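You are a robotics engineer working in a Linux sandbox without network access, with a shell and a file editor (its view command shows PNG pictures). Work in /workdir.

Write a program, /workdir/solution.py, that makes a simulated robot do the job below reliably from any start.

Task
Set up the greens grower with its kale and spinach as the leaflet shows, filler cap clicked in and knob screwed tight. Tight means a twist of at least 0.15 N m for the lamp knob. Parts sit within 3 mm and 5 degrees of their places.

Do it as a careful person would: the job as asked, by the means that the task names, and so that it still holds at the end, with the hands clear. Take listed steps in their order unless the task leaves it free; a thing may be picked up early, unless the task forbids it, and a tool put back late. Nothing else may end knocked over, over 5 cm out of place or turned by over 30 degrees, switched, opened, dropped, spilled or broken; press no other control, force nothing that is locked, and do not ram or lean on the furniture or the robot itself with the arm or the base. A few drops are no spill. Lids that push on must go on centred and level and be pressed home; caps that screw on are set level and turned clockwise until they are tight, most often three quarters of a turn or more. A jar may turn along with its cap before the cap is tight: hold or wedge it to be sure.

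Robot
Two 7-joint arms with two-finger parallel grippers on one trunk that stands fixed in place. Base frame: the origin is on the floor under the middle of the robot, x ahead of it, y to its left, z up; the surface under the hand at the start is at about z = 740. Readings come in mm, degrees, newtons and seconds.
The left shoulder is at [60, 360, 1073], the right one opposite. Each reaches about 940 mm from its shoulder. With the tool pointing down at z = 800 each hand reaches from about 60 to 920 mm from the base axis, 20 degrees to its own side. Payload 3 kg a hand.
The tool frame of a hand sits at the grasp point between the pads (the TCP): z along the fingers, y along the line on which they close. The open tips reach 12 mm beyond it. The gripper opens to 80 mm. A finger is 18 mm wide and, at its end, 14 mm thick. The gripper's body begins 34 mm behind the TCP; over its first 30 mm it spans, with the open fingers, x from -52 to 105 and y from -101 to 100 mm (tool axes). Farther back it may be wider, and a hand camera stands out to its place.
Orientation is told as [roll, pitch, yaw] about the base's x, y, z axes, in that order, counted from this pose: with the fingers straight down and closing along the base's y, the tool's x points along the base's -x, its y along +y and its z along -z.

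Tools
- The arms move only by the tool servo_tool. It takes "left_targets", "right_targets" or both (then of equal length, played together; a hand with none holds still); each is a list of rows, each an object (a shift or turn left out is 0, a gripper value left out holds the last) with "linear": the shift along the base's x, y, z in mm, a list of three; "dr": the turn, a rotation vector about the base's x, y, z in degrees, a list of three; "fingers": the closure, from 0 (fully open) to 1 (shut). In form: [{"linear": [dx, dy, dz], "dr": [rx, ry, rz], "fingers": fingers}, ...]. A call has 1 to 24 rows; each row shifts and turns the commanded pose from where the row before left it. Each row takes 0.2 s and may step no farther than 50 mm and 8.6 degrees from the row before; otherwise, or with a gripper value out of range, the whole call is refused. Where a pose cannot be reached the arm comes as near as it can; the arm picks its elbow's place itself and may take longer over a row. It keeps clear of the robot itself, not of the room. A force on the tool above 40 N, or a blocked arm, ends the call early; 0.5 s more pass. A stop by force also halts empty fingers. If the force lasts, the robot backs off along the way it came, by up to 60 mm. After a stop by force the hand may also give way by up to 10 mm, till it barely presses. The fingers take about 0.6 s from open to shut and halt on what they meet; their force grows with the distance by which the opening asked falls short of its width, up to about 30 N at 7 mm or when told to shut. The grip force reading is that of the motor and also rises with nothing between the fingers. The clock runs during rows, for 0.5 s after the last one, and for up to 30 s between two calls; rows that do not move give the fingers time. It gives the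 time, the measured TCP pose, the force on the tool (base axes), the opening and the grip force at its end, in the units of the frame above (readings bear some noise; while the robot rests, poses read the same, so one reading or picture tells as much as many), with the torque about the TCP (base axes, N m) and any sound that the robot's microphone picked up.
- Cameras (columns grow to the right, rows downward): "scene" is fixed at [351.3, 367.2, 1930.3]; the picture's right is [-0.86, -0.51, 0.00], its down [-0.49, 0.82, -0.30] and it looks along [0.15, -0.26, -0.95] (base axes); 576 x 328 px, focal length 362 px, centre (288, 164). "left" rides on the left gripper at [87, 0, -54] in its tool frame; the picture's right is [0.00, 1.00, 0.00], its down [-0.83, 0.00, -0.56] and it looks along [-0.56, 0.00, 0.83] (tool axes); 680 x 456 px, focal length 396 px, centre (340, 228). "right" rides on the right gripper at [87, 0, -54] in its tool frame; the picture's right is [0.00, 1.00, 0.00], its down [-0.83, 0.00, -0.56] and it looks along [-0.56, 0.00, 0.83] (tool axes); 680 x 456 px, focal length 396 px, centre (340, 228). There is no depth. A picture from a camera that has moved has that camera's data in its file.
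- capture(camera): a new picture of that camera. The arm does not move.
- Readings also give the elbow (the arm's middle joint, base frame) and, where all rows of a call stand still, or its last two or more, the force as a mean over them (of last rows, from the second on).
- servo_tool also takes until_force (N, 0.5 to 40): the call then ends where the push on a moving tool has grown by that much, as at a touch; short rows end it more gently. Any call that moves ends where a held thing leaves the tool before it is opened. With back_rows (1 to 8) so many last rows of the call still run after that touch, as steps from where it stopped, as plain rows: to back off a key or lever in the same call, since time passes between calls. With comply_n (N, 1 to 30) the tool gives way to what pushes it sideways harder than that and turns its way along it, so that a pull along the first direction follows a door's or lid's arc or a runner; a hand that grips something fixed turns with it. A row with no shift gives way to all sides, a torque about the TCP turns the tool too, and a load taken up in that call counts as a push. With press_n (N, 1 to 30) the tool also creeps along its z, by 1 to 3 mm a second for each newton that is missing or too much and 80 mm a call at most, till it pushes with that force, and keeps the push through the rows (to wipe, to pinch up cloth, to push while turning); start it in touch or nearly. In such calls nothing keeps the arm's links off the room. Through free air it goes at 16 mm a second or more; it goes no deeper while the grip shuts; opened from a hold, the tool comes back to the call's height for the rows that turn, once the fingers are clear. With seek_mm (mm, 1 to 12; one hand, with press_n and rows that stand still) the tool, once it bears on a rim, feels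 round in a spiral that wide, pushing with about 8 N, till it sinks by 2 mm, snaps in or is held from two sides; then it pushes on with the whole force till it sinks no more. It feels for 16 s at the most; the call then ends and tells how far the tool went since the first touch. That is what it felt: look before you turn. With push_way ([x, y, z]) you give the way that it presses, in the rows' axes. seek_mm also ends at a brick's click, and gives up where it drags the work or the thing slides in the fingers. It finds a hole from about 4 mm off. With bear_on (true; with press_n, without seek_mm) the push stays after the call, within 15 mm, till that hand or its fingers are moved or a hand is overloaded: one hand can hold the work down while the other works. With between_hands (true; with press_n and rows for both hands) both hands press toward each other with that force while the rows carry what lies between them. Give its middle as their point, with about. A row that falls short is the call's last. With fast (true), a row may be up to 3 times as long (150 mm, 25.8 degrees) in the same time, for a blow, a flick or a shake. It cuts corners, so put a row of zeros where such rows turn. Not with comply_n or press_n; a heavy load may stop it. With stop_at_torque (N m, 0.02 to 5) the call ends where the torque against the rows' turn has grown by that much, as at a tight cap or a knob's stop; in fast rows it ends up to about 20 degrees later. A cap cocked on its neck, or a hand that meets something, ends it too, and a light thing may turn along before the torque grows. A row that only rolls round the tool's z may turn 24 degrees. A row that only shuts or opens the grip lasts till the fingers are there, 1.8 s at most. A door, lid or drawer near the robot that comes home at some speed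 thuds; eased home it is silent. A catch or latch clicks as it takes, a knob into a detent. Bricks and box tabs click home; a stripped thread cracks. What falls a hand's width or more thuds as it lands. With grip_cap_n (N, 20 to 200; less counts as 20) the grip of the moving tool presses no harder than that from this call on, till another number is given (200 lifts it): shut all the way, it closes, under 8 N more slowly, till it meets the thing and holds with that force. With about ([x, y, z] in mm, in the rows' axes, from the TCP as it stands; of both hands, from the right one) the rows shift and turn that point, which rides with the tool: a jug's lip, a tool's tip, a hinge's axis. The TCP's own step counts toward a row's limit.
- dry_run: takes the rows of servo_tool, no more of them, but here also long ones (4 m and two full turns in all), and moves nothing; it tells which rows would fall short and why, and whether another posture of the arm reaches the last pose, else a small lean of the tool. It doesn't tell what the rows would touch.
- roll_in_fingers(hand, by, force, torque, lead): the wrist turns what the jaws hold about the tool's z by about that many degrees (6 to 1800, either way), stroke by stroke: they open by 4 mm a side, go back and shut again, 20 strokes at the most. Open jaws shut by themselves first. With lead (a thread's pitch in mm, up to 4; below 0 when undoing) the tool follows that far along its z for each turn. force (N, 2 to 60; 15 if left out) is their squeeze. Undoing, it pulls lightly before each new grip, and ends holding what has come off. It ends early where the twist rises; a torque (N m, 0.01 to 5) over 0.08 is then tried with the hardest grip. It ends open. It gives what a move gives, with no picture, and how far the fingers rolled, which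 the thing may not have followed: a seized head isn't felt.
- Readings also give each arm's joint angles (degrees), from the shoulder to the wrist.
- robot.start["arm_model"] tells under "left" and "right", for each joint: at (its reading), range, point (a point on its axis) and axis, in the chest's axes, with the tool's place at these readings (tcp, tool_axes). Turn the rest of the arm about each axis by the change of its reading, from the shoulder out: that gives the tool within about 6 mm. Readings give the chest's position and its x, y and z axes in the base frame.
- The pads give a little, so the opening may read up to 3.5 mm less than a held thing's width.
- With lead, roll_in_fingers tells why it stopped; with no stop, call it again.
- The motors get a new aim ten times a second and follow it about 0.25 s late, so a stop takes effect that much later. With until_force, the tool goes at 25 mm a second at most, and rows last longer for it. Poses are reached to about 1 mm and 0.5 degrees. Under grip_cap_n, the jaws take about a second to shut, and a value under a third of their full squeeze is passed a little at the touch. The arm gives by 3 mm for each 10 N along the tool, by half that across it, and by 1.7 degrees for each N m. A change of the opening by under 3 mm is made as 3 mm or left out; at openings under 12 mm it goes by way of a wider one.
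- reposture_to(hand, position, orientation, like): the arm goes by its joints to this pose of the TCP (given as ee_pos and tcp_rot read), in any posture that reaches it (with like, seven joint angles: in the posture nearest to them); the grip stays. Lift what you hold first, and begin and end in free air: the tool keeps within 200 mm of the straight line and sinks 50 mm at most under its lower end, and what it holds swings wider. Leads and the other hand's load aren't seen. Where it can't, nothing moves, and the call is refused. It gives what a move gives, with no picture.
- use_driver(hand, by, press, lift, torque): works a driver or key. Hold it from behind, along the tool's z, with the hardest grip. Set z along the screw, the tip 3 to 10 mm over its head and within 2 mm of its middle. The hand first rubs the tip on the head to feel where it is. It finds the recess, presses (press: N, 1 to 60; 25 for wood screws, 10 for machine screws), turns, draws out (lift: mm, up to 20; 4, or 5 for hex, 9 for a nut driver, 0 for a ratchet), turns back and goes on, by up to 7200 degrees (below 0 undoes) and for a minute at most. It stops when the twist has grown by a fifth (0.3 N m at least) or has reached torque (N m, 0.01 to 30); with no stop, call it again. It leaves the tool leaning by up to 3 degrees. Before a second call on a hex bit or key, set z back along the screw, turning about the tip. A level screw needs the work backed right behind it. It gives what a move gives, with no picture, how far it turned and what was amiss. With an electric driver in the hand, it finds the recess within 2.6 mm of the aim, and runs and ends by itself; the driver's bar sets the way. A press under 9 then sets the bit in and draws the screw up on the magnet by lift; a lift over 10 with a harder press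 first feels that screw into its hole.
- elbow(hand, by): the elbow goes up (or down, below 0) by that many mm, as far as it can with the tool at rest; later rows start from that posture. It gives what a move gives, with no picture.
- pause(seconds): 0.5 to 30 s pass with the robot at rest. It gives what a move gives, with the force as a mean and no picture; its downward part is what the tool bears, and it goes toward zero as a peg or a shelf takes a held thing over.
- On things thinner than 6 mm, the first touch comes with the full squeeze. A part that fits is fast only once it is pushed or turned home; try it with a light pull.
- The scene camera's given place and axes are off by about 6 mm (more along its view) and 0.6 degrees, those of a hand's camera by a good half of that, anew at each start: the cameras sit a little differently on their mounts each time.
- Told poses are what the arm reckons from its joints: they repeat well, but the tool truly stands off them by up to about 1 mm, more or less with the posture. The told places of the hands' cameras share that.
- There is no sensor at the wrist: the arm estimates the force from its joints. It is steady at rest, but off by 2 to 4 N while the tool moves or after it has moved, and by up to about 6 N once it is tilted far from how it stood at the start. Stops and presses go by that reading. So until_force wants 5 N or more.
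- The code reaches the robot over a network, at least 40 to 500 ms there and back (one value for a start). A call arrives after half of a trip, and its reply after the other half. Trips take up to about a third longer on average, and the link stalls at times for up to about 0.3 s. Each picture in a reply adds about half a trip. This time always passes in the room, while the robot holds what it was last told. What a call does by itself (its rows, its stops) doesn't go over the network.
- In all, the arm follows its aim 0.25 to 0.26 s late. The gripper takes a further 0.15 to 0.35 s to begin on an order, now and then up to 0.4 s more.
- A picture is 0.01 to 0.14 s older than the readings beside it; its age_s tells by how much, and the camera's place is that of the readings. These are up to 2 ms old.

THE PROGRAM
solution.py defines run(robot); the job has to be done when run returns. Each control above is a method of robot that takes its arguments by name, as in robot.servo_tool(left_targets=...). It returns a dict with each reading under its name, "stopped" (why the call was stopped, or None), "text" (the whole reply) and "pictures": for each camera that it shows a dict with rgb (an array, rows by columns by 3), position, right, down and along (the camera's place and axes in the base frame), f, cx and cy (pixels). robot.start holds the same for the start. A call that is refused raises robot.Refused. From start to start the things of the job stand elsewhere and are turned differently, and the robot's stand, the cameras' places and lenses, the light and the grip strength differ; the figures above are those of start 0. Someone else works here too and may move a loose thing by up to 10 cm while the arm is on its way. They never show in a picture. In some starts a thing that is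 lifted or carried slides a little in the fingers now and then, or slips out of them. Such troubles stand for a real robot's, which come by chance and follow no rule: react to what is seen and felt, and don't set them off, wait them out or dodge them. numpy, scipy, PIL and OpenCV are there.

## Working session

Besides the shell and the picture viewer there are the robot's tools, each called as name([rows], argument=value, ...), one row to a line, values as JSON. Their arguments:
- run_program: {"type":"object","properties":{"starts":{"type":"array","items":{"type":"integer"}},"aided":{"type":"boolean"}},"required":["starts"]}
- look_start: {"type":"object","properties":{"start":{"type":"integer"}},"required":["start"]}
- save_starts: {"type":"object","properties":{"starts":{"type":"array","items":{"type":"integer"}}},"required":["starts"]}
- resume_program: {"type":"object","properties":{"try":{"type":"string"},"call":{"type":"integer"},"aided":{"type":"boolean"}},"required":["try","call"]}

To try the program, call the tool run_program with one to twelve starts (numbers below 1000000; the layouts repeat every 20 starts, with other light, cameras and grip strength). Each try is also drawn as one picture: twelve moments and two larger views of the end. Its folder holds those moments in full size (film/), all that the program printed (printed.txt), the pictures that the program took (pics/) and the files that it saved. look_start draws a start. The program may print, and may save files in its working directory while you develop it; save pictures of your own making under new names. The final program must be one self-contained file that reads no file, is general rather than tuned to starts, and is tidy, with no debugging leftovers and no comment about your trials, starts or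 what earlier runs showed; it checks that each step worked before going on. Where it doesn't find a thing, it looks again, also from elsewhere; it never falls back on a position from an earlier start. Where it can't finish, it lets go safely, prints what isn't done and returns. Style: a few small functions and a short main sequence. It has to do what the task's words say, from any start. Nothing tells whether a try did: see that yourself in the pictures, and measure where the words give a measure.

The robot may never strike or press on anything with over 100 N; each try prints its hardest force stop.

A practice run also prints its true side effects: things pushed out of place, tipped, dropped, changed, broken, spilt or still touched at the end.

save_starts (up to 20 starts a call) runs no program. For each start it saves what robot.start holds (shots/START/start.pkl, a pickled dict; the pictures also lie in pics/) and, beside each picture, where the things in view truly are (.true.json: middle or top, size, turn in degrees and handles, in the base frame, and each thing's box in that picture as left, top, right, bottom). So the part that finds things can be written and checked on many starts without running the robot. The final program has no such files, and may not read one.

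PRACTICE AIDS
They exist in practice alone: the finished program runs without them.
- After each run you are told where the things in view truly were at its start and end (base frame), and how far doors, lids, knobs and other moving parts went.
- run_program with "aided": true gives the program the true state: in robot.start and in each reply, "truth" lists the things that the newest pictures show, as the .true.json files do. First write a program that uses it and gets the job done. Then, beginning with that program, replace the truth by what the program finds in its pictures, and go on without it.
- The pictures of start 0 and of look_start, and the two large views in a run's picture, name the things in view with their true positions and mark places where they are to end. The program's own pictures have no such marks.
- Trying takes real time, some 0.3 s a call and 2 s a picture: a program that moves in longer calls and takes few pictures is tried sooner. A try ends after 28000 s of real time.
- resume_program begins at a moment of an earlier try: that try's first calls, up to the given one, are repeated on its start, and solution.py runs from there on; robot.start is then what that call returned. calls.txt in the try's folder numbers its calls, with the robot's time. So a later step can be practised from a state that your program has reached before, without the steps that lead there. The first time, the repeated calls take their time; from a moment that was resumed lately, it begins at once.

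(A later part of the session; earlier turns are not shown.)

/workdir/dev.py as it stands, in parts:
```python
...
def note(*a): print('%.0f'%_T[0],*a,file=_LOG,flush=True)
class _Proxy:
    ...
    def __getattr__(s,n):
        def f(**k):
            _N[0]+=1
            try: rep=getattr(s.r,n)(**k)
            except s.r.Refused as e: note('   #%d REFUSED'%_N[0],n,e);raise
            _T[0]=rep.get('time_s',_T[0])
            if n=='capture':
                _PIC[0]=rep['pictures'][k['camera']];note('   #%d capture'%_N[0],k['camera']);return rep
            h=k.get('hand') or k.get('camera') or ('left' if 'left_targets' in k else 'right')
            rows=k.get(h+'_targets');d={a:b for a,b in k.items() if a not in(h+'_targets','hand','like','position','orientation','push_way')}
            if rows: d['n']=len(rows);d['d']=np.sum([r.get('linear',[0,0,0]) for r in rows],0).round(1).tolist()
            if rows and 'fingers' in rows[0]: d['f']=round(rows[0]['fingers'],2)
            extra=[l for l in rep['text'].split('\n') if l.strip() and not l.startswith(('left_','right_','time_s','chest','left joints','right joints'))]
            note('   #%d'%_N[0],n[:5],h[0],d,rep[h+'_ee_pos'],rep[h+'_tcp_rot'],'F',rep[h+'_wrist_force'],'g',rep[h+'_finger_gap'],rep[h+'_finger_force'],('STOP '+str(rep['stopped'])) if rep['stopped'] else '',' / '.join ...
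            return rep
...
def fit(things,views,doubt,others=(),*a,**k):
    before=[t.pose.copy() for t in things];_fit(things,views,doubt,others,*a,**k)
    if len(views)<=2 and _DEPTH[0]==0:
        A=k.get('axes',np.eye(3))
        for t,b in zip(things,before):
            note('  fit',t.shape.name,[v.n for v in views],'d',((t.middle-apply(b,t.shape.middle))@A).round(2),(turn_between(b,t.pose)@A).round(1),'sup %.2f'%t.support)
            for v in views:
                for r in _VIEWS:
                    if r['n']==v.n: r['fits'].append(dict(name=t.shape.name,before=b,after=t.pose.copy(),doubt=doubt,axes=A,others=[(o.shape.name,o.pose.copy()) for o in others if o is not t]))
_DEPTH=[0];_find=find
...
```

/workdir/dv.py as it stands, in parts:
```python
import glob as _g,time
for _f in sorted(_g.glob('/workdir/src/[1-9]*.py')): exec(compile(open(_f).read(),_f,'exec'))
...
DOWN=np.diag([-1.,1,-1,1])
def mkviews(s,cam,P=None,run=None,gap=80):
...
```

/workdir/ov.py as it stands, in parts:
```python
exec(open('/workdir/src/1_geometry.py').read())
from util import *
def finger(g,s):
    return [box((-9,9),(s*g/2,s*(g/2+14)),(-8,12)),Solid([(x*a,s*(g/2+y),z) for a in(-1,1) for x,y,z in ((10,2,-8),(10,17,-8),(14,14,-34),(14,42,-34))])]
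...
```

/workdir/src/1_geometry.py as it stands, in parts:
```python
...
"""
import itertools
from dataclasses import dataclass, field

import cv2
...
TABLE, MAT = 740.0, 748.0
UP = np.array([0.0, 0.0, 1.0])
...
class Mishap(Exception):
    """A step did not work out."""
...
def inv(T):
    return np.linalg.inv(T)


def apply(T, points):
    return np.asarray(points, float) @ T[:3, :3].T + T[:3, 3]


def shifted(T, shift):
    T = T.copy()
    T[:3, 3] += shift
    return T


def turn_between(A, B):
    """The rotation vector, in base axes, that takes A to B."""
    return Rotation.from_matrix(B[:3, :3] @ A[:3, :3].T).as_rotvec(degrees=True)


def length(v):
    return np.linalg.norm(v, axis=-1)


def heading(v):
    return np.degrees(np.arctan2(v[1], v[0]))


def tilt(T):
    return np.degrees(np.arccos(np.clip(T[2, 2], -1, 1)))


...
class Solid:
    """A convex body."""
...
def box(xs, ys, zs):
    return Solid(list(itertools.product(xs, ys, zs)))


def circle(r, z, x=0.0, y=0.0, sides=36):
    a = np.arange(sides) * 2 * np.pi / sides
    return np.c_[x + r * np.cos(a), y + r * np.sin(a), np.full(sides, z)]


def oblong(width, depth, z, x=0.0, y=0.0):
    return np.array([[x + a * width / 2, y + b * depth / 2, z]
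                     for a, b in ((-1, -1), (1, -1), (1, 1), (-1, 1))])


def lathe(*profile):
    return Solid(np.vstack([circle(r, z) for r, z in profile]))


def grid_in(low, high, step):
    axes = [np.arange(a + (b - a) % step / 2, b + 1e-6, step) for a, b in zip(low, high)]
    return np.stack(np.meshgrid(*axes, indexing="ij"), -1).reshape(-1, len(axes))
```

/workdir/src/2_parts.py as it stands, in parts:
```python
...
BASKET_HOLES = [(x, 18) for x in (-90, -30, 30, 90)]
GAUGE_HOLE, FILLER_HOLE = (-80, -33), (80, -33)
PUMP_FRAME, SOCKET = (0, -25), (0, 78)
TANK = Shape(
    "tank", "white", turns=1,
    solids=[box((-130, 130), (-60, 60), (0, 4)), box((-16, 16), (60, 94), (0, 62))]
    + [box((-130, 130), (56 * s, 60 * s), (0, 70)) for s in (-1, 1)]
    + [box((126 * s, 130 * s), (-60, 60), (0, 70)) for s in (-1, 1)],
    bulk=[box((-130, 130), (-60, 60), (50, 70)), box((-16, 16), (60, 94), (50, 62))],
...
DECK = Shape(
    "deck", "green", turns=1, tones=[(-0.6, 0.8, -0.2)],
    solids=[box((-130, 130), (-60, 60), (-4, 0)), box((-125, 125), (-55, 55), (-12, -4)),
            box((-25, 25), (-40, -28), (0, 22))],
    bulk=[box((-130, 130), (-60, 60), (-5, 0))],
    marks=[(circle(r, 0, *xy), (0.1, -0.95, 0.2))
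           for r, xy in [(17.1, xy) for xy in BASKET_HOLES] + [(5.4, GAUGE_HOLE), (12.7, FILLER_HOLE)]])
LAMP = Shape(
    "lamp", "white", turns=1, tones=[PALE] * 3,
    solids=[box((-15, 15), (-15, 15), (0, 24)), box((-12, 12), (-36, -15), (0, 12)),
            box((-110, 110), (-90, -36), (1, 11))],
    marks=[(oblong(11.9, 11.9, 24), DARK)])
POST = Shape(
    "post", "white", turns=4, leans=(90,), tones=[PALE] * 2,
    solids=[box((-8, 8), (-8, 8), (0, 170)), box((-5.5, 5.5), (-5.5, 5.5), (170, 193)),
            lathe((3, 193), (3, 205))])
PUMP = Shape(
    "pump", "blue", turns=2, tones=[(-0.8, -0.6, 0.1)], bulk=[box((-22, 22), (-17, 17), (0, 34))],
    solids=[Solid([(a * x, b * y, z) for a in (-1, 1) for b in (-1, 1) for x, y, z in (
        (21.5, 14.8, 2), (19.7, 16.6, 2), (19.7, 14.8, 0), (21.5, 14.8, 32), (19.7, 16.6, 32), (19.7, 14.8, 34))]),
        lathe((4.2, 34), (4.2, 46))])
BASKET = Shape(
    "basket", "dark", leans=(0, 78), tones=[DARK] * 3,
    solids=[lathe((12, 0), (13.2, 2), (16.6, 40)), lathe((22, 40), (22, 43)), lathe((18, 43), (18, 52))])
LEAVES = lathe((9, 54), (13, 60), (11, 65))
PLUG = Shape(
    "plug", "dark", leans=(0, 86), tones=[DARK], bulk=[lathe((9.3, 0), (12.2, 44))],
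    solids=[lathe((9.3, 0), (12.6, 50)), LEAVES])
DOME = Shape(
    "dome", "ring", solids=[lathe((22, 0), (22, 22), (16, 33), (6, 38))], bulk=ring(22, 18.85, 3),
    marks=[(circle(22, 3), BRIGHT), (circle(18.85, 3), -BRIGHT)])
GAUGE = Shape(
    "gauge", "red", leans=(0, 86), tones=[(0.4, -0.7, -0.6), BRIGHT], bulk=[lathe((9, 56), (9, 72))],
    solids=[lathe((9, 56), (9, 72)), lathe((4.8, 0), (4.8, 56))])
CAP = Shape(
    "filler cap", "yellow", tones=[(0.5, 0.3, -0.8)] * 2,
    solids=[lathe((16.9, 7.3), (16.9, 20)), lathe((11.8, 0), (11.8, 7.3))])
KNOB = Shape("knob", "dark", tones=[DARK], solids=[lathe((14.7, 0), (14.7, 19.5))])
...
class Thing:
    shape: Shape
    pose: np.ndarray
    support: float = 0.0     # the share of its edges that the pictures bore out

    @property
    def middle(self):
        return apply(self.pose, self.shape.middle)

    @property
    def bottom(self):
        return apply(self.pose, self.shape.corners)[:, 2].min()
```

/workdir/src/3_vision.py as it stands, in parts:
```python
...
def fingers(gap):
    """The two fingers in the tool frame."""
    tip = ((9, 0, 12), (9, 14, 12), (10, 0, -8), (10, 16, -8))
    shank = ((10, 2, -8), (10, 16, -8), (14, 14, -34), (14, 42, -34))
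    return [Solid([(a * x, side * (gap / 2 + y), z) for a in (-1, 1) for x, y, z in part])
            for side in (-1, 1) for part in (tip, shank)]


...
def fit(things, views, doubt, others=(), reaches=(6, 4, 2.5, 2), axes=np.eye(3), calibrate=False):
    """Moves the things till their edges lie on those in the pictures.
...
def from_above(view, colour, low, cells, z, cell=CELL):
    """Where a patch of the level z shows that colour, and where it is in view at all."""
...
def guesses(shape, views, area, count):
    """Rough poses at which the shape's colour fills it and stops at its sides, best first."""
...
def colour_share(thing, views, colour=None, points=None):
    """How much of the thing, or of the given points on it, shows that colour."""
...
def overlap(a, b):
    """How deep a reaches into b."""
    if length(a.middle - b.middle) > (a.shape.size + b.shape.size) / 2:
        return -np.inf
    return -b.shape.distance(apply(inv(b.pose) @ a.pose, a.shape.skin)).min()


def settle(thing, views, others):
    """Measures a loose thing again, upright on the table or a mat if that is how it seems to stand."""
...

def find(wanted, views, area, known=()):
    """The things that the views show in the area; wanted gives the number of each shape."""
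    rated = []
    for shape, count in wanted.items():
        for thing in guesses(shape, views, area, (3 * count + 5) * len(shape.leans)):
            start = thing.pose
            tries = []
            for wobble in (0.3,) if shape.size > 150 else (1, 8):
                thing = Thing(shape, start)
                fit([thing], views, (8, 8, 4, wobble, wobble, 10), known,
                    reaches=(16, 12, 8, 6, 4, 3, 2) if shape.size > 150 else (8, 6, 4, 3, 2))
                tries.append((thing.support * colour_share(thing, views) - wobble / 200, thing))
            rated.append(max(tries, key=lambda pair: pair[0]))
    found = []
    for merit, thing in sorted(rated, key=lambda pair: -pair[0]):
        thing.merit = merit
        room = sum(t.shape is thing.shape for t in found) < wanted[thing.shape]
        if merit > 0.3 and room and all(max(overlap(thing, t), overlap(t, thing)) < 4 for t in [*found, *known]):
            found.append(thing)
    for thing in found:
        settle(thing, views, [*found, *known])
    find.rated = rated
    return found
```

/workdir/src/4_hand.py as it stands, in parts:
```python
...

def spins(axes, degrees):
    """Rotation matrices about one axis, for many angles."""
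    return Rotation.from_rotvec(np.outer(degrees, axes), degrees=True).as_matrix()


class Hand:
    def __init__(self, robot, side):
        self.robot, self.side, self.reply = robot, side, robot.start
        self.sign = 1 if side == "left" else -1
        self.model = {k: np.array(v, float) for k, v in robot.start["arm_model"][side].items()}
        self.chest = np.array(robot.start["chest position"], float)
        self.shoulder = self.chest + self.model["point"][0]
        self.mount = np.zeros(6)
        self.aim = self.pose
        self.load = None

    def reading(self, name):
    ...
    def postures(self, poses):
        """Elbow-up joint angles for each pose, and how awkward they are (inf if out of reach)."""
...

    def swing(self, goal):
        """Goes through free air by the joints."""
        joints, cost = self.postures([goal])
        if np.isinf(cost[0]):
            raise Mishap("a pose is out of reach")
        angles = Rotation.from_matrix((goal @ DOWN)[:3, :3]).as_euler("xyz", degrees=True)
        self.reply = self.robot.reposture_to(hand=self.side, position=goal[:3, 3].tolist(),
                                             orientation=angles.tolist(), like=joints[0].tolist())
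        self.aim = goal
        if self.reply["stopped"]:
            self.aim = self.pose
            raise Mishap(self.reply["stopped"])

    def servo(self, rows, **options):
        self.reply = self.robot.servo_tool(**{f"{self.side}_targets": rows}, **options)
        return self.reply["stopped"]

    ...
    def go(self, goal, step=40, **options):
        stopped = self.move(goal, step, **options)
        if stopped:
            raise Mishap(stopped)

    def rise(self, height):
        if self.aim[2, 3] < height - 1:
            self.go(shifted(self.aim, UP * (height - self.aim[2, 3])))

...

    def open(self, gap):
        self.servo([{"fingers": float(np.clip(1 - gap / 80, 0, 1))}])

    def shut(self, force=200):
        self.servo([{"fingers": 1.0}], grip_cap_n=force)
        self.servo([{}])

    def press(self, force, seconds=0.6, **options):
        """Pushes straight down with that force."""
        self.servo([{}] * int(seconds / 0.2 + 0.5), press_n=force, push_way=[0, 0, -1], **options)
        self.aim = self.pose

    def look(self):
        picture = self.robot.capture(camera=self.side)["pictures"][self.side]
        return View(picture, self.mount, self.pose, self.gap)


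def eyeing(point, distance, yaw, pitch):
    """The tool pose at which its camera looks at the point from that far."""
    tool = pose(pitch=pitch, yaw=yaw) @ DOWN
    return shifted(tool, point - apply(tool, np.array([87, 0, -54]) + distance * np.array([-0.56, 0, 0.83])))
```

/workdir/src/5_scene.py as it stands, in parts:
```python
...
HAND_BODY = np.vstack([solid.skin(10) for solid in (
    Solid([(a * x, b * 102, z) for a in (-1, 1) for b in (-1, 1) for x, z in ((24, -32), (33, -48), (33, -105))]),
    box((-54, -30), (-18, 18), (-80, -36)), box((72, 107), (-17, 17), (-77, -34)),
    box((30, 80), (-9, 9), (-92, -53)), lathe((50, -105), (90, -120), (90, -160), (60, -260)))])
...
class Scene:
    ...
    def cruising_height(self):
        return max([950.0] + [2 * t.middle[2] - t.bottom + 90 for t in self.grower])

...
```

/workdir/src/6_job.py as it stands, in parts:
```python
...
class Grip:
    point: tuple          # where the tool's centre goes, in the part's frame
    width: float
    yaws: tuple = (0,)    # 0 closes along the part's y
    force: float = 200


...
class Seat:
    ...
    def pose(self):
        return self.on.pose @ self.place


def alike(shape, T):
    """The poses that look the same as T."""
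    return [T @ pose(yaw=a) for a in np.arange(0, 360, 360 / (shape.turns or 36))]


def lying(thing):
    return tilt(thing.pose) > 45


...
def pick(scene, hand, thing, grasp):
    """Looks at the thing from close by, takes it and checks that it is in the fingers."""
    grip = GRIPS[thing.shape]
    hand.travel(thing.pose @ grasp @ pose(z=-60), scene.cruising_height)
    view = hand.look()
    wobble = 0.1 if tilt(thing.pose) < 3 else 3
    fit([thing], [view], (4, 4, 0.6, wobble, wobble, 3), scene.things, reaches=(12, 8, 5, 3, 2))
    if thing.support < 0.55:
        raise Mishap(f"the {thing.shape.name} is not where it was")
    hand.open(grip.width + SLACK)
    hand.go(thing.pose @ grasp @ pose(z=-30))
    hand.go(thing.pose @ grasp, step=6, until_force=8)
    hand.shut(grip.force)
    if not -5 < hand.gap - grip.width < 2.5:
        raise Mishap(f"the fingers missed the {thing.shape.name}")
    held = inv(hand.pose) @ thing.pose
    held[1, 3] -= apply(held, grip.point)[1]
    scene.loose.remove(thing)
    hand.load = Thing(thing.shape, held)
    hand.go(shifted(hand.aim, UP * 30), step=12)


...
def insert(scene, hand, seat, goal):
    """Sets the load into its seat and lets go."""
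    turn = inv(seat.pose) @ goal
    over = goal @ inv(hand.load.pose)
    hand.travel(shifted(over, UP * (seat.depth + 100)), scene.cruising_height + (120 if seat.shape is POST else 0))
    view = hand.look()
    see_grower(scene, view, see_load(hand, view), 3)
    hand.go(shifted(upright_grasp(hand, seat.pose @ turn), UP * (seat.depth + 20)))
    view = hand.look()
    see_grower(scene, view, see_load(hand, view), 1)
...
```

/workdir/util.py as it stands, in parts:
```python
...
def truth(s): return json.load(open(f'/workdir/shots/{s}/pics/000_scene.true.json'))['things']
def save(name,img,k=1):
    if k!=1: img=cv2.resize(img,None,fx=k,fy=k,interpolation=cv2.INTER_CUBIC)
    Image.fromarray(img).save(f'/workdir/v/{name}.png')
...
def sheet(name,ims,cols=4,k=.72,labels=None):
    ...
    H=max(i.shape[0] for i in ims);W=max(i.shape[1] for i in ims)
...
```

```bash
cd /workdir; python3 - <<'E'
def sub(path,*pairs):
    s=open(path).read()
    for a,b in pairs:
        assert s.count(a)==1,(path,a,s.count(a));s=s.replace(a,b)
    open(path,'w').write(s)
sub('src/1_geometry.py',("import itertools\nfrom dataclasses","import itertools\nfrom collections import Counter\nfrom dataclasses"))
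sub('src/2_parts.py',
 ("box((-130, 130), (-60, 60), (0, 4)), box((-16","box((-130, 130), (-60, 60), (0, 7)), box((-16"),
 ('"deck", "green", turns=1, tones=[(-0.6, 0.8, -0.2)],','"deck", "green", turns=1,'),
 ("(-60, 60), (-4, 0)), box((-125, 125), (-55, 55), (-12, -4))","(-60, 60), (-5, 0)), box((-125, 125), (-55, 55), (-12, -5))"),
 ("    marks=[(circle(r, 0, *xy), (0.1, -0.95, 0.2))\n           for r, xy in [(17.1","    marks=[(oblong(260, 120, 0), (-0.55, 0.83, 0))]\n    + [(circle(r, 0, *xy), (0.4, -0.9, 0.2))\n       for r, xy in [(17.1"),
 ("lathe((12, 0), (13.2, 2), (16.6, 40)), lathe((22, 40), (22, 43)), lathe((18, 43), (18, 52))","lathe((12, 0), (13.1, 2), (16.4, 40)), lathe((21.8, 40), (21.8, 43)), lathe((17.8, 43), (17.8, 52))"),
 ("bore out\n","bore out\n    greenness: float = 0.0   # of a plug's leaves: above zero for spinach, below for kale\n"),
 ("        return apply(self.pose, self.shape.corners)[:, 2].min()\n","        return apply(self.pose, self.shape.corners)[:, 2].min()\n\n    @property\n    def top(self):\n        return apply(self.pose, self.shape.corners)[:, 2].max()\n\n    @property\n    def lying(self):\n        return tilt(self.pose) > 45\n"))
s=open('src/3_vision.py').read()
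a=s.index('def find(wanted')
s=s[:a]+'''def merit(thing, views):
    return thing.support * colour_share(thing, views)


def greenness(plug, views):
    leaves = grid_in((-10, -10, 54), (10, 10, 64), 3)
    return colour_share(plug, views, "green", leaves) - colour_share(plug, views, "purple", leaves)


def find(wanted, views, area, known=()):
    """The things that the views show in the area; wanted gives the number of each shape."""
    rated = []
    for shape, count in wanted.items():
        large = shape.size > 150
        for guess in guesses(shape, views, area, (3 * count + 5) * len(shape.leans)):
            for wobble in (0.3,) if large else (1, 8):
                thing = Thing(shape, guess.pose)
                fit([thing], views, (8, 8, 4, wobble, wobble, 10), known,
                    reaches=(16, 12, 8, 6, 4, 3, 2) if large else (8, 6, 4, 3, 2))
                rated.append((merit(thing, views) - wobble / 200, thing))
    found = []
    for rating, thing in sorted(rated, key=lambda pair: -pair[0]):
        room = sum(t.shape is thing.shape for t in found) < wanted[thing.shape]
        if rating > 0.3 and room and all(max(overlap(thing, t), overlap(t, thing)) < 4 for t in [*found, *known]):
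            found.append(thing)
    for thing in found:
        settle(thing, views, [*found, *known])
        if thing.shape is PLUG:
            thing.greenness = greenness(thing, views)
    return found
'''
open('src/3_vision.py','w').write(s)
E
git init -q . 2>/dev/null; mv src/4_hand.py /tmp/old_hand.py; mv src/5_scene.py /tmp/old_scene.py; mv src/6_job.py /tmp/old_job.py
cat > src/4_scene.py <<'E'


# ---------------------------------------------------------------- what is where

MAP_LOW, MAP_CELLS, MAP_CELL = np.array([100.0, -800.0]), np.array([500, 850]), 2.0
MAP = MAP_LOW + MAP_CELL * np.moveaxis(np.indices(MAP_CELLS), 0, -1)


def disc(radius):
    return cv2.getStructuringElement(cv2.MORPH_ELLIPSE, (int(radius / MAP_CELL) * 2 + 1,) * 2)


def cells(points):
    """The map's cells under these points."""
    index = np.clip(np.round((points[..., :2] - MAP_LOW) / MAP_CELL).astype(int), 0, MAP_CELLS - 1)
    return index[..., 0], index[..., 1]


def heights(things):
    """A map of the tops of these things."""
    top = np.zeros(MAP_CELLS, np.float32)
    for thing in things:
        for solid in thing.shape.solids:
            patch = tuple(slice(c.min(), c.max() + 1) for c in cells(apply(thing.pose, solid.corners)))
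            top[patch] = np.maximum(top[patch], solid.top(thing.pose, MAP[patch]))
    return top


def tidy(mask, fill, keep):
    """The mask with small gaps filled and small patches left out."""
    mask = cv2.morphologyEx(mask.astype(np.uint8), cv2.MORPH_CLOSE, disc(fill))
    return cv2.morphologyEx(mask, cv2.MORPH_OPEN, disc(keep)) > 0


def room_in(mask):
    """How far each cell of the mask is from its border."""
    return MAP_CELL * cv2.distanceTransform(mask.astype(np.uint8), cv2.DIST_L2, 5)


class Scene:
    def __init__(self):
        self.loose, self.grower = [], []
        self.wood, self.mat, self.leaflet = np.zeros((3, *MAP_CELLS), bool)
        self.ground = np.full(MAP_CELLS, TABLE, np.float32)

    @property
    def things(self):
        return self.loose + self.grower

    @property
    def top(self):
        return max([TABLE + 90] + [t.top for t in self.things])

    @property
    def base(self):
        """The part by which the grower is best seen."""
        return next((t for t in self.grower if t.shape is DECK), self.grower[0])

    def chart(self, views):
        """Adds to the maps of the table, the mats and the leaflet, which leans away from the robot."""
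        def shown(colour, z):
            return np.max([from_above(v, colour, MAP_LOW, MAP_CELLS, z, MAP_CELL)[0] for v in views], 0) > 0.6

        taken = cv2.dilate(heights(self.things), disc(6)) > 0
        self.wood |= tidy(shown("wood", TABLE) | taken, 4, 4)
        self.mat |= tidy(shown("mat", MAT), 30, 20)
        self.leaflet |= tidy(shown("white", TABLE) & ~self.wood & ~self.mat, 6, 30)
        slope = TABLE + np.minimum(300, 30 + 4 * MAP_CELL * np.cumsum(self.leaflet, axis=0))
        self.ground = np.select([self.leaflet, self.mat], [slope, MAT], TABLE).astype(np.float32)

    def obstacles(self, but=None):
        return np.maximum(self.ground, heights([t for t in self.things if t is not but]))

    def bare(self, but=None):
        """Where the table itself is free."""
        return self.wood & (self.obstacles(but) <= TABLE)

    def shift_grower(self, change):
        for thing in self.grower:
            thing.pose = change @ thing.pose
E
python3 - <<'E'
s=open('/tmp/old_hand.py').read()
def sub(a,b):
    global s
    assert s.count(a)==1,a
    s=s.replace(a,b)
sub('''def spins(''','''HAND_BODY = np.vstack([solid.skin(step) for step, solid in (
    (10, Solid([(a * x, b * 102, z) for a in (-1, 1) for b in (-1, 1) for x, z in ((24, -32), (33, -48), (33, -105))])),
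    (10, box((-54, -30), (-18, 18), (-80, -36))), (8, box((72, 107), (-17, 17), (-77, -34))),
    (10, box((30, 80), (-9, 9), (-92, -53))), (18, lathe((50, -105), (90, -120), (90, -160), (60, -260))))])
MARGINS, CROWDING = (0, 2, 4, 8), np.array([150, 40, 15])


def spins(''')
sub('''    def __init__(self, robot, side):
        self.robot, self.side, self.reply = robot, side, robot.start''','''    def __init__(self, robot, side, scene):
        self.robot, self.side, self.scene, self.reply = robot, side, scene, robot.start''')
sub("        self.load = None\n","        self.load = None         # the thing in the fingers, posed in the tool frame\n        self.source = None       # where the load was taken from\n")
sub('''    def swing(self, goal):''','''    def cruising_height(self, tool, load=None):
        """The height at which the hand and its load pass over all the parts."""
        points = np.vstack([HAND_BODY, [0, 0, 30]] + ([apply(load.pose, load.shape.corners)] if load else []))
        return self.scene.top + 60 - (points @ tool[2, :3]).min()

    def costs(self, poses, gap, but=None, load=None):
        """How ill each tool pose suits: inf if it is out of reach or the hand would touch something."""
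        top = self.scene.obstacles(but)
        skin = np.vstack([HAND_BODY] + [finger.skin(4) for finger in fingers(gap)])
        points = np.array([apply(T, skin) for T in poses])
        under = cells(points)
        tight = np.array([(points[..., 2] < cv2.dilate(top, disc(m))[under]).any(1) for m in MARGINS])
        cost = np.where(tight[0], np.inf, CROWDING @ tight[1:])
        free = np.flatnonzero(~tight[0])
        if len(free):
            low = [poses[i] for i in free]
            high = [shifted(T, UP * max(60, self.cruising_height(T, load) - T[2, 3])) for T in low]
            cost[free] += self.postures(low + high)[1].reshape(2, -1).max(0)
        return cost

    def swing(self, goal):''')
a=s.index('    def rise(');b=s.index('    def open(')
s=s[:a]+'''    def lift(self, by, step=40):
        self.go(shifted(self.aim, UP * by), step)

    def travel(self, goal):
        """Up above everything and across till it is over the goal."""
        here, there = (self.cruising_height(T, self.load) for T in (self.aim, goal))
        if self.aim[2, 3] < here - 2:
            self.lift(here - self.aim[2, 3])
        self.swing(shifted(goal, UP * max(0, there - goal[2, 3])))

    def park(self):
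        goal = pose(380, 540 * self.sign, 1060) @ DOWN
        if length((self.aim - goal)[:3, 3]) > 20:
            self.travel(goal)

'''+s[b:]
sub('''        self.servo([{"fingers": 1.0}], grip_cap_n=force)
        self.servo([{}])
''','''        self.servo([{"fingers": 1.0}, {}], grip_cap_n=force)
''')
open('/workdir/src/5_hand.py','w').write(s)
E
cat > src/6_survey.py <<'E'


# ---------------------------------------------------------------- looking over the table

KIT = {"left": Counter({DECK: 1, POST: 1, LAMP: 1}),
       "right": Counter({PUMP: 1, BASKET: 4, PLUG: 4, DOME: 4, GAUGE: 1, CAP: 1, KNOB: 1})}
AREA = {"left": ((280, -220), (940, 760)), "right": ((240, -620), (980, 320))}
# Rounds of sights: the point looked at, the camera's distance, and the tool's yaw and pitch.
SIGHTS = {
    "left": [[(640, 400, 450, 0, 10), (640, 100, 440, 0, 15), (640, 200, 440, -90, 8), (640, 350, 440, 80, 8)],
             [(600, 560, 400, 20, 10), (560, 450, 400, -70, 10), (700, 520, 380, 70, 15), (520, 250, 420, 0, 0)]],
    "right": [[(500, -210, 430, 0, 15), (720, -210, 400, 0, 22), (600, -100, 430, -90, 8),
               (600, -290, 430, 90, 8), (740, -240, 380, -60, 0), (740, -200, 380, 60, 0)],
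              [(560, 20, 400, 30, 10), (700, -440, 380, -20, 10), (480, -400, 400, 60, 5),
               (760, -20, 380, 0, 0), (400, -100, 400, -60, 5), (450, 150, 400, 40, 10)]]}


def views_of(hand, sights):
    goals = [eyeing([x, y, TABLE + 30], *rest) for x, y, *rest in sights]
    if not hand.load and hand.gap < 70:
        hand.open(80)
    views = []
    for goal, cost in zip(goals, hand.postures(goals)[1]):
        if cost < np.inf:
            hand.travel(goal)
            views.append(hand.look())
    return views


def views_around(hand, point, sights=((290, 70, 0), (290, -70, 0), (330, 0, -15))):
    out = heading(point - hand.shoulder)
    return views_of(hand, [(*point[:2], distance, out + yaw, pitch) for distance, yaw, pitch in sights])


def borne_out(thing, views, others):
    fit([thing], views, (2, 2, 0.5, 0.5, 0.5, 2), others, reaches=(5, 3, 2))
    return merit(thing, views) > 0.25


def take_stock(hand, views=(), looked=0):
    """Finds this hand's loose parts, with more rounds of sights while any is missing."""
    scene, views = hand.scene, list(views)
    for done, sights in enumerate(SIGHTS[hand.side]):
        views += views_of(hand, sights) if done >= looked else []
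        scene.loose = [t for t in scene.loose if t.shape not in KIT[hand.side] or borne_out(t, views, scene.things)]
        missing = KIT[hand.side] - Counter(t.shape for t in scene.things)
        scene.loose += find(missing, views, AREA[hand.side], scene.things)
        scene.chart(views)
        note("stock", [(t.shape.name[:3], *t.pose[:3, 3].round().astype(int).tolist(), round(tilt(t.pose)), round(float(merit(t, views)), 2), round(float(t.greenness), 2)) for t in scene.loose if t.shape in missing])
        if not KIT[hand.side] - Counter(t.shape for t in scene.things):
            break


def calibrate(things, views):
    fit(things, views, (8, 8, 1, 0.1, 0.1, 5), things, reaches=(14, 10, 8, 6, 4, 3, 2, 2), calibrate=True)


def survey_left(hand):
    """Finds the tank and the large parts, and corrects the left camera by them."""
    scene, views = hand.scene, []
    for rounds, sights in enumerate(SIGHTS["left"], 1):
        views += views_of(hand, sights)
        for _ in range(2):
            found = find({TANK: 1, DECK: 1}, views, AREA["left"])
            calibrate(found, views)
        if len(found) == 2:
            break
    else:
        raise Mishap("the tank and the deck are not both in sight")
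    tank, deck = sorted(found, key=lambda t: t.shape is DECK)
    views += views_around(hand, tank.middle)
    calibrate(found, views)
    scene.grower, scene.loose = [tank], [deck]
    scene.chart(views)
    take_stock(hand, views, rounds)
    note("left mount", hand.mount.round(2), tank.pose[:3, 3].round(1), round(heading(tank.pose[:3, 0])), tank.support)


def survey_right(hand):
    """Corrects the right camera by the tank, and finds the small parts."""
    scene = hand.scene
    views = views_around(hand, scene.base.middle) + views_of(hand, SIGHTS["right"][0])
    calibrate([scene.base], views)
    take_stock(hand, views, 1)
    note("right mount", hand.mount.round(2), scene.base.pose[:3, 3].round(1), scene.base.support)


def see_grower(scene, views, doubt, load=None):
    """Measures the grower where it is thought to be; tells whether it is there."""
    base = scene.base
    seen = Thing(base.shape, base.pose)
    others = [t for t in scene.grower if t.shape not in (TANK, DECK)] + ([load] if load else [])
    fit([seen], views, (doubt, doubt, 0.7, 0.1, 0.1, doubt / 2), others, reaches=(12, 8, 5, 3, 2))
    if seen.support > 0.5:
        scene.shift_grower(seen.pose @ inv(base.pose))
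    return seen.support > 0.5


def find_grower(hand):
    """Looks at the grower from two sides, and searches for it if it has been moved."""
    scene, base = hand.scene, hand.scene.base
    views = views_around(hand, base.middle, ((300, 55, 0), (300, -55, 0)))
    if not see_grower(scene, views, 4):
        views += views_around(hand, base.middle, ((420, 0, 10), (400, 80, 8), (400, -80, 8)))
        found = find({base.shape: 1}, views, (base.middle[:2] - 140, base.middle[:2] + 140))
        if not found:
            raise Mishap("the grower is not in sight")
        scene.shift_grower(found[0].pose @ inv(base.pose))
E
cat > src/7_handling.py <<'E'


# ---------------------------------------------------------------- taking and putting down

@dataclass
class Grip:
    point: tuple                          # where the tool's centre goes, in the part's frame
    width: float
    yaws: tuple = (0,)                    # 0 closes along the part's y
    leans: tuple = (0, 14, -14, 26, -26)  # of the tool, about the line on which it closes
    force: float = 200
    lying: tuple = None                   # the point, if the part lies with its x down


GRIPS = {
    PUMP: Grip((0, 0, 35), 44, (90,)), DECK: Grip((0, -34, 14), 12, (0, 180)),
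    BASKET: Grip((0, 0, 56.5), 36, lying=(-3, 0, 47)), PLUG: Grip((0, 0, 49), 25, force=20, lying=(-4, 0, 41)),
    DOME: Grip((0, 0, 16), 44, force=20), GAUGE: Grip((0, 0, 70), 18, lying=(-6, 0, 64)),
    CAP: Grip((0, 0, 21.5), 33.8), KNOB: Grip((0, 0, 17), 29),
    POST: Grip((0, 0, 152), 16, lying=(-2.5, 0, 152)), LAMP: Grip((0, 0, 25.5), 30, (0, 180))}
SLACK = 10     # how much wider than a part the fingers open


@dataclass
class Plan:
    cost: float = np.inf
    thing: Thing = None
    start: np.ndarray = None     # the thing's pose, turned to suit the grasp
    grasp: np.ndarray = None     # the tool in the thing's frame
    goal: np.ndarray = None      # the thing's pose at the end
    short: float = 0             # how far above the goal the fingers have to let go


def alike(shape, T, round_turns=36):
    """The poses that look the same as T."""
    return [T @ pose(yaw=a) for a in np.arange(0, 360, 360 / (shape.turns or round_turns))]


def ways_to_hold(thing):
    """The thing's like poses, and grasps in its frame with how awkward they are."""
    grip = GRIPS[thing.shape]
    if thing.lying:
        starts = [pose(*thing.pose[:3, 3], pitch=tilt(thing.pose), yaw=heading(thing.pose[:3, 2]))]
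        return starts, [(pose(*grip.lying, pitch=-lean, yaw=0) @ pose(yaw=yaw) @ DOWN, lean - 56)
                        for lean in (56, 62, 68, 78, 88) for yaw in (0, 180)]
    return alike(thing.shape, thing.pose), [(pose(*grip.point, yaw=yaw, pitch=lean) @ DOWN, 3 * abs(lean))
                                            for lean in grip.leans for yaw in grip.yaws]


def plan(hand, thing, goals, shorts=(0,), level=False):
    """The handiest way to take the thing to one of the goals; with level, only with the tool upright."""
    gap, best = GRIPS[thing.shape].width + SLACK, Plan()
    starts, grasps = ways_to_hold(thing)
    for grasp, awkward in grasps:
        if awkward >= best.cost or level and awkward:
            break
        take = awkward + hand.costs([T @ grasp for T in starts], gap, thing)
        for short in shorts:
            if take.min() + short < best.cost:
                put = short + hand.costs([shifted(T, UP * short) @ grasp for T in goals], gap, thing,
                                         Thing(thing.shape, inv(grasp)))
                if take.min() + put.min() < best.cost:
                    best = Plan(take.min() + put.min(), thing, starts[take.argmin()], grasp,
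                                goals[put.argmin()], short)
    return best


def see_part(hand, thing):
    """Measures a loose thing from close by; one that isn't there is struck off."""
    view, wobble = hand.look(), 0.2 if tilt(thing.pose) < 3 else 2
    fit([thing], [view], (4, 4, 0.6, wobble, wobble, 4), hand.scene.things, reaches=(12, 8, 5, 3, 2))
    if thing.support < 0.45 or merit(thing, [view]) < 0.2:
        hand.scene.loose.remove(thing)
        raise Mishap(f"the {thing.shape.name} is not where it was")
    if thing.shape is PLUG:
        before, thing.greenness = thing.greenness, greenness(thing, [view]) + thing.greenness / 4
        if before * thing.greenness < 0:
            raise Mishap("the plug is of the other kind")


def holding(hand):
    return -5 < hand.gap - GRIPS[hand.load.shape].width < 2.5


def release(hand):
    hand.open(GRIPS[hand.load.shape].width + SLACK)
    hand.load = None


def pick(hand, way):
    thing, grip = way.thing, GRIPS[way.thing.shape]
    thing.pose = way.start
    over = shifted(thing.pose @ way.grasp, UP * 60)
    hand.travel(over)
    hand.open(grip.width + SLACK)
    hand.go(over)
    see_part(hand, thing)
    hand.go(shifted(thing.pose @ way.grasp, UP * 30))
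    hand.go(thing.pose @ way.grasp, step=6, until_force=8)
    hand.shut(grip.force)
    hand.scene.loose.remove(thing)
    hand.load, hand.source = Thing(thing.shape, inv(hand.pose) @ thing.pose, greenness=thing.greenness), thing.pose
    hand.load.pose[1, 3] -= apply(hand.load.pose, grip.point)[1]
    if not holding(hand):
        release(hand)
        raise Mishap(f"the fingers missed the {thing.shape.name}")
    hand.lift(30, step=12)


def see_load(hand, view):
    """Measures how the load sits in the fingers, in which it may have slid."""
    shape, tries = hand.load.shape, []
    if not holding(hand):
        hand.load = None
        raise Mishap(f"the {shape.name} slipped out")
    droop = 2 if shape in (DECK, LAMP) else 0.7
    for slid, turned in [(0, 0), *itertools.product((0, 4, 8), (0, -8, 8))]:
        load = Thing(shape, shifted(view.tool @ pose(pitch=turned) @ hand.load.pose, -UP * slid))
        doubt = (3, 1, 3, droop, 5, 1) if tries else (2, 1, 0.7, droop, 3, 1)
        fit([load], [view], doubt, reaches=(12, 8, 5, 3, 2), axes=view.tool[:3, :3])
        tries.append((load.support - 0.15 * bool(tries), load))
        if tries[0][0] > 0.7:
            break
    load = max(tries, key=lambda pair: pair[0])[1]
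    if load.support > 0.4:
        hand.load.pose = inv(view.tool) @ load.pose
    return Thing(shape, view.tool @ hand.load.pose)


def tool_for(hand, goal):
    """The tool pose that puts the load at the goal."""
    return goal @ inv(hand.load.pose)


def put_down(hand, goal):
    hand.travel(tool_for(hand, goal))
    see_load(hand, hand.look())
    hand.go(shifted(tool_for(hand, goal), UP * 25))
    hand.move(shifted(tool_for(hand, goal), -UP), step=4, until_force=5)
    hand.scene.loose.append(Thing(hand.load.shape, goal, greenness=hand.load.greenness))
    release(hand)
    hand.lift(40, step=15)


def set_aside(hand, thing, owner):
    """Moves the thing to a roomy spot where its owner takes it easily; tells whether it could."""
    room = np.minimum(room_in(hand.scene.bare(thing)), thing.shape.size / 2 + 90)
    handy = room - abs(length(MAP - owner.shoulder[:2]) - 560) / 5 - length(MAP - thing.middle[:2]) / 50
    handy[(room < thing.shape.size / 2 + 25) | (length(MAP - hand.shoulder[:2]) > 760)] = -np.inf
    spot = MAP[np.unravel_index(handy.argmax(), handy.shape)]
    rest = pose(pitch=max(thing.shape.leans) * thing.lying)
    rest = shifted(rest, -apply(rest, thing.shape.middle))
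    rest[2, 3] += TABLE - apply(rest, thing.shape.corners)[:, 2].min()
    yaws = heading(owner.shoulder[:2] - spot) + (np.arange(-60, 61, 20) if thing.lying else np.arange(0, 360, 20))
    way = plan(hand, thing, [pose(*spot, yaw=yaw) @ rest for yaw in yaws])
    if np.isinf(handy.max()) or np.isinf(way.cost):
        return False
    pick(hand, way)
    put_down(hand, way.goal)
    return True


def make_way(hand, other, thing):
    """Lays the thing, or else a neighbour that hems it in, somewhere better."""
    near = sorted((t for t in hand.scene.loose if t.shape is not GAUGE), key=lambda t: length(t.middle - thing.middle))
    if any(set_aside(hand, t, hand) for t in near[:4] if length(t.middle - thing.middle) < 80):
        return
    hand.park()
    moved = set_aside(other, thing, hand)
    other.park()
    if not moved:
        raise Mishap(f"there is no way to take the {thing.shape.name}")
E
cat > src/8_job.py <<'E'


# ---------------------------------------------------------------- bringing the tank within reach

def workable(scene, hands, poses):
    """At which of the tank's poses both arms reach its seats, clear of the leaflet."""
    seats = [(*xy, 0) for xy in (*BASKET_HOLES, GAUGE_HOLE, FILLER_HOLE, PUMP_FRAME, SOCKET)]
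    seats = np.array([apply(T, seats)[:, :2] for T in poses])
    left, right = (length(seats - hand.shoulder[:2]) for hand in hands)
    return ((right.max(1) < 780) & (right[:, -1] < 750) & (left[:, -2:].max(1) < 750)
            & (np.minimum(left, right).min(1) > 400) & (room_in(~scene.leaflet)[cells(seats)].min(1) > 110))


def tank_spots(scene, hands):
    """The poses to which the tank can slide to be worked on, nearest first."""
    tank = scene.base
    room, outline = room_in(scene.bare(tank)), TANK.skin[TANK.skin[:, 2] < 1][::3]

    def slid(x, y, turn):
        return shifted(pose(yaw=turn) @ shifted(tank.pose, -tank.middle), tank.middle + [x, y, 0])

    moves = grid_in((-320, -260, -45), (60, 160, 45), 10)
    moves = moves[np.argsort(length(moves * [1, 1, 3]))]
    moves = moves[workable(scene, hands, [slid(*move) for move in moves])]
    for move in moves:
        gaps = [room[cells(apply(slid(*move * part), outline))].min() for part in np.linspace(0, 1, 9)]
        if gaps[-1] > 15 and min(gaps) >= min(gaps[0], 10) - 1:
            yield slid(*move)


def bring_near(left, right):
    """Slides the empty tank along the table by one of its walls, if an arm would not reach it."""
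    scene, tank = left.scene, left.scene.base
    walls = [(0, -58, 0), (-40, 58, 0), (40, 58, 0), (-128, 0, 90), (128, 0, 90)]
    grasps = [pose(x, y, 58, yaw=yaw + flip, pitch=lean) @ DOWN
              for x, y, yaw in walls for flip in (0, 180) for lean in (0, 15, -15)]
    if workable(scene, (left, right), [tank.pose])[0]:
        return
    for goal in itertools.islice(tank_spots(scene, (left, right)), 20):
        way = goal[:3, 3] - tank.pose[:3, 3]
        cost = sum(left.costs([T @ grasp for grasp in grasps], 24, tank) for T in (tank.pose, goal))
        cost += [length(np.cross(tank.pose[:3, :3] @ g[:3, 3] * [1, 1, 0], way)) / length(way)
                 + 2 * (180 - tilt(g)) for g in grasps]
        if cost.min() < np.inf:
            grasp = grasps[cost.argmin()]
            note("slide", way.round(), turn_between(tank.pose, goal).round(), grasp[:3, 3])
            left.travel(tank.pose @ grasp)
            left.open(24)
            left.go(shifted(tank.pose @ grasp, UP * 35))
            left.go(tank.pose @ grasp, step=6, until_force=8)
            left.shut()
            left.move(goal @ grasp, step=10)
            tank.pose = left.aim @ inv(grasp)
            left.open(24)
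            left.lift(40, step=15)
            find_grower(left)
            return
    raise Mishap("there is no room to bring the tank within reach")


# ---------------------------------------------------------------- fitting the parts

@dataclass
class Seat:
    shape: Shape
    place: np.ndarray        # the part's pose in the tank's frame
    depth: float             # how far it goes in
    shorts: tuple = (0,)     # from how far above its place it may slide in by itself
    leaves: int = 0          # 1 for spinach, -1 for kale

    @property
    def name(self):
        return ("", "spinach ", "kale ")[self.leaves] + self.shape.name


STEPS = [
    Seat(PUMP, pose(*PUMP_FRAME, 7), 8),
    Seat(DECK, pose(z=75), 8),
    *(Seat(BASKET, pose(*xy, 35), 40, (0, 12, 20)) for xy in BASKET_HOLES),
    *(Seat(PLUG, pose(*xy, 39), 48, (14, 20, 27), int(np.sign(xy[0]))) for xy in BASKET_HOLES),
    *(Seat(DOME, pose(*xy, 78), 10) for xy in BASKET_HOLES),
    Seat(GAUGE, pose(*GAUGE_HOLE, 19), 56, (0, 12)),
    Seat(CAP, pose(*FILLER_HOLE, 67.7), 7.3),
    Seat(POST, pose(*SOCKET, 20), 42),
    Seat(LAMP, pose(*SOCKET, 190), 35),
    Seat(KNOB, pose(*SOCKET, 214), 11)]


def choose(hand, seat):
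    """The best plan for one of the loose parts that fit the seat, and those parts."""
    scene = hand.scene
    parts = [t for t in scene.loose if t.shape is seat.shape and t.greenness * seat.leaves >= 0]
    if not parts:
        raise Mishap(f"no {seat.name} is in sight")
    goals = alike(seat.shape, scene.grower[0].pose @ seat.place, 18)
    plans = [plan(hand, part, goals, seat.shorts, seat.shape is KNOB) for part in parts]
    note("plan", seat.name, [round(min(p.cost, 9999)) for p in plans])
    return min(plans, key=lambda p: p.cost), parts


def feel_home(hand, seat, home, short):
    """Lowers the load into its seat, feeling round for the hole if need be; tells whether it is in."""
    def left_over():
        return hand.pose[2, 3] - home[2, 3] - short

    hand.go(shifted(home, UP * (seat.depth + 4)), step=10)
    hand.look()
    hand.move(shifted(home, UP * (short or -4)), step=4 if seat.depth > 20 else 2, until_force=6)
    note("insert", seat.name, (hand.pose[:3, 3] - home[:3, 3]).round(2))
    if left_over() > 2.5:
        hand.press(8, seek_mm=4)
        note("sought", seat.name, (hand.pose[:3, 3] - home[:3, 3]).round(2))
    if seat.shape is CAP:
        hand.press(28, 2)
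        note("pressed", seat.name, (hand.pose[:3, 3] - home[:3, 3]).round(2))
    hand.look()
    return left_over() < 3 or seat.shape is KNOB


def screw_tight(hand):
    for _ in range(2):
        hand.reply = hand.robot.roll_in_fingers(hand=hand.side, by=1200, force=25, torque=0.25, lead=1.0)
        hand.aim = hand.pose
        hand.look()
        break


def insert(hand, seat, way):
    """Sets the load into its seat and lets go."""
    scene, tank = hand.scene, hand.scene.grower[0]
    place = inv(tank.pose) @ way.goal
    hand.travel(shifted(tool_for(hand, way.goal), UP * (seat.depth + 30)))
    view = hand.look()
    load = see_load(hand, view)
    if not see_grower(scene, [view], 3, load) and seat.shape not in (DECK, POST) and tilt(hand.aim) > 150:
        raise Mishap("the grower is not where it was")
    for _ in range(3):
        hand.go(shifted(tool_for(hand, tank.pose @ place), UP * (seat.depth + 20)))
        view = hand.look()
        see_grower(scene, [view], 1, see_load(hand, view))
        goal = tank.pose @ place
        if seat.shape in (LAMP, KNOB):
            post = next(t for t in scene.grower if t.shape is POST)
            seen = Thing(POST, post.pose)
            fit([seen], [view], (1, 1, 0.5, 0.7, 0.7, 1), scene.grower[-1:] * (seat.shape is KNOB) + [Thing(seat.shape, view.tool @ hand.load.pose)], reaches=(12, 8, 5, 3, 2))
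            if seen.support > 0.4:
                goal[:2, 3] = apply(seen.pose, [0, 0, 195])[:2]
        if feel_home(hand, seat, tool_for(hand, goal), way.short):
            break
        hand.lift(seat.depth + 8, step=10)
    else:
        raise Mishap(f"the {seat.name} does not go in")
    if seat.shape is KNOB:
        screw_tight(hand)
    release(hand)
    hand.lift(50, step=20)
    placed = Thing(seat.shape, goal)
    view = hand.look()
    fit([Thing(seat.shape, goal)], [view], (2, 2, 2, 3, 3, 2), scene.grower, reaches=(8, 5, 3, 2))
    scene.grower.append(placed)


def recover(hand):
    """Puts back what the hand holds and looks everything over again."""
    if hand.load:
        put_down(hand, hand.source)
    find_grower(hand)
    take_stock(hand)


def install(hand, other, seat):
    trouble = None
    for _ in range(6):
        try:
            other.park()
            if trouble:
                recover(hand)
            elif seat.shape in (DECK, POST):
                find_grower(hand)
            trouble = None
            way, parts = choose(hand, seat)
            if np.isinf(way.cost):
                make_way(hand, other, parts[0])
                continue
            pick(hand, way)
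            return insert(hand, seat, way)
        except Mishap as mishap:
            trouble = mishap
            note("MISHAP", mishap)
    raise trouble or Mishap(f"there is no way to take the {seat.name}")


def run(robot):
    scene = Scene()
    left, right = Hand(robot, "left", scene), Hand(robot, "right", scene)
    right.park()
    survey_left(left)
    bring_near(left, right)
    left.park()
    survey_right(right)
    for seat in STEPS:
        install(*((left, right) if seat.shape in KIT["left"] else (right, left)), seat)
    right.park()
E
python3 - <<'E'
s=open('/workdir/dev.py').read()
s=s.replace("' / '.join(extra)[:400]","' / '.join(l for l in extra if not l.startswith('stopped in'))[:500]").replace("('STOP '+str(rep['stopped']))","('STOP '+str(rep['stopped']).split('; the commanded')[0].replace('the force on the tool changed by as much as was asked','force').replace('stopped in ',''))")
s=s.replace("if len(views)<=2 and _DEPTH[0]==0:","if len(views)<=2 and _DEPTH[0]==0 and things:")
open('/workdir/dev.py','w').write(s)
E
./build.sh; sed -i 's/^import glob as _g,time/import glob as _g,time\nnote=print/' dv.py
cat > t3.py <<'E'
from dv import *
import sys
ims=[]
for s in map(int,sys.argv[1:]):
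    class Rb: start=load(s%20)
    sc=Scene();L,Rr=Hand(Rb,'left',sc),Hand(Rb,'right',sc);V=mkviews(s,'left');t0=time.time()
    for _ in range(2):
        F=find({TANK:1,DECK:1},V,AREA['left']);calibrate(F,V)
    if len(F)<2: print(s,'MISS');continue
    tank,deck=sorted(F,key=lambda t:t.shape is DECK);sc.grower=[tank];sc.loose=[deck];sc.chart(V)
    sc.loose+=find({LAMP:1,POST:1},V,AREA['left'],sc.things);sc.chart(V)
    ok=workable(sc,(L,Rr),[tank.pose])[0];g=tank.pose if ok else next(tank_spots(sc,(L,Rr)),None)
    tr=truth(s%20);e=[(round(length(t.pose[:2,3]-apply(pose(*x['centre'],yaw=x['yaw']),[0,-18*(t is tank),0])[:2])),round((heading(t.pose[:3,0])-x['yaw']+180)%360-180)) for t,x in((tank,tr[0]),(deck,[x for x in tr if 'deck' in x['name']][0]))]
    print(s,'%.0fs'%(time.time()-t0),e,[(t.shape.name,*(inv(deck.pose)@t.pose)[:2,3].round().tolist()) for t in sc.loose[1:]],'ok' if ok else None if g is None else ((g-tank.pose)[:2,3].round(),turn_between(tank.pose,g)[2].round()),flush=True)
    im=np.zeros((*MAP_CELLS,3),np.uint8);im[sc.wood]=(190,165,130);im[sc.mat]=(80,100,140);im[sc.leaflet]=255;im[heights(sc.things)>0]=(0,160,0)
    if g is not None and not ok: im[heights([Thing(TANK,g)])>790]=(255,0,0)
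    ims.append(im[::-1,::-1][30:480,0:650])
sheet('a%s'%sys.argv[1],ims,5,.58,sys.argv[1:])
E
python3 t3.py 20 21 22 23 24 25 26 27 28 29 > o1.txt 2>&1 & python3 t3.py 30 31 32 33 34 35 36 37 38 39 > o2.txt 2>&1; wait; cat o1.txt o2.txt | sed 's/np.float64//g;s/array//g'; python3 -c "
from util import *
save('a',np.vstack([np.array(Image.open('v/a%d.png'%i)) for i in (20,30)]))"
```

```text
20 8s [(1, 0), (1, 0)] [('lamp', -0.0, -93.0), ('post', -105.0, -213.0)] ok
21 8s [(2, -1), (1, 0)] [('post', -105.0, -214.0), ('lamp', 0.0, -94.0)] ok
22 10s [(1, 1), (2, 0)] [('post', -105.0, -213.0), ('lamp', -0.0, -93.0)] None
23 10s [(1, 0), (1, 0)] [('lamp', -0.0, -93.0), ('post', -117.0, -213.0)] None
24 8s [(1, 0), (0, 0)] [('lamp', -0.0, -93.0), ('post', -105.0, -213.0)] ok
25 8s [(0, 0), (2, 0)] [('lamp', -0.0, -93.0), ('post', -105.0, -214.0)] (([-66., -31.]), (15.0))
26 8s [(1, 0), (1, 0)] [('post', -105.0, -213.0), ('lamp', -0.0, -93.0)] (([-99., -50.]), (-5.0))
27 11s [(1, 0), (0, 0)] [('lamp', -0.0, -93.0), ('post', -105.0, -213.0)] None
28 10s [(0, 0), (0, 0)] [('lamp', -0.0, -93.0), ('post', -105.0, -213.0)] None
29 8s [(0, 0), (0, 0)] [('lamp', -0.0, -93.0), ('post', -121.0, -213.0)] ok
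30 8s [(1, 0), (0, 0)] [('post', -105.0, -213.0)] ok
31 10s [(2, 0), (2, -1)] [('lamp', -0.0, -93.0), ('post', -105.0, -213.0)] None
32 10s [(1, 0), (0, 0)] [('lamp', -1.0, -94.0), ('post', -105.0, -214.0)] None
33 8s [(1, 0), (1, 0)] [('post', -105.0, -213.0), ('lamp', -0.0, -93.0)] ok
34 8s [(1, 0), (1, 0)] [('lamp', 0.0, -93.0), ('post', -105.0, -212.0)] ok
35 10s [(24, 0), (2, 0)] [('lamp', -0.0, -94.0), ('post', -105.0, -213.0)] None
36 10s [(0, 0), (2, 0)] [('lamp', -1.0, -93.0), ('post', -108.0, -214.0)] None
37 8s [(1, 0), (1, 0)] [('lamp', -1.0, -94.0), ('post', -105.0, -214.0)] (([-104.,  -10.]), (15.0))
38 8s [(1, 0), (2, 0)] [('post', -105.0, -213.0), ('lamp', -0.0, -93.0)] (([-51.,  20.]), (5.0))
39 7s [(1, 0), (2, 0)] [('lamp', -0.0, -93.0), ('post', -105.0, -213.0)] ok
```

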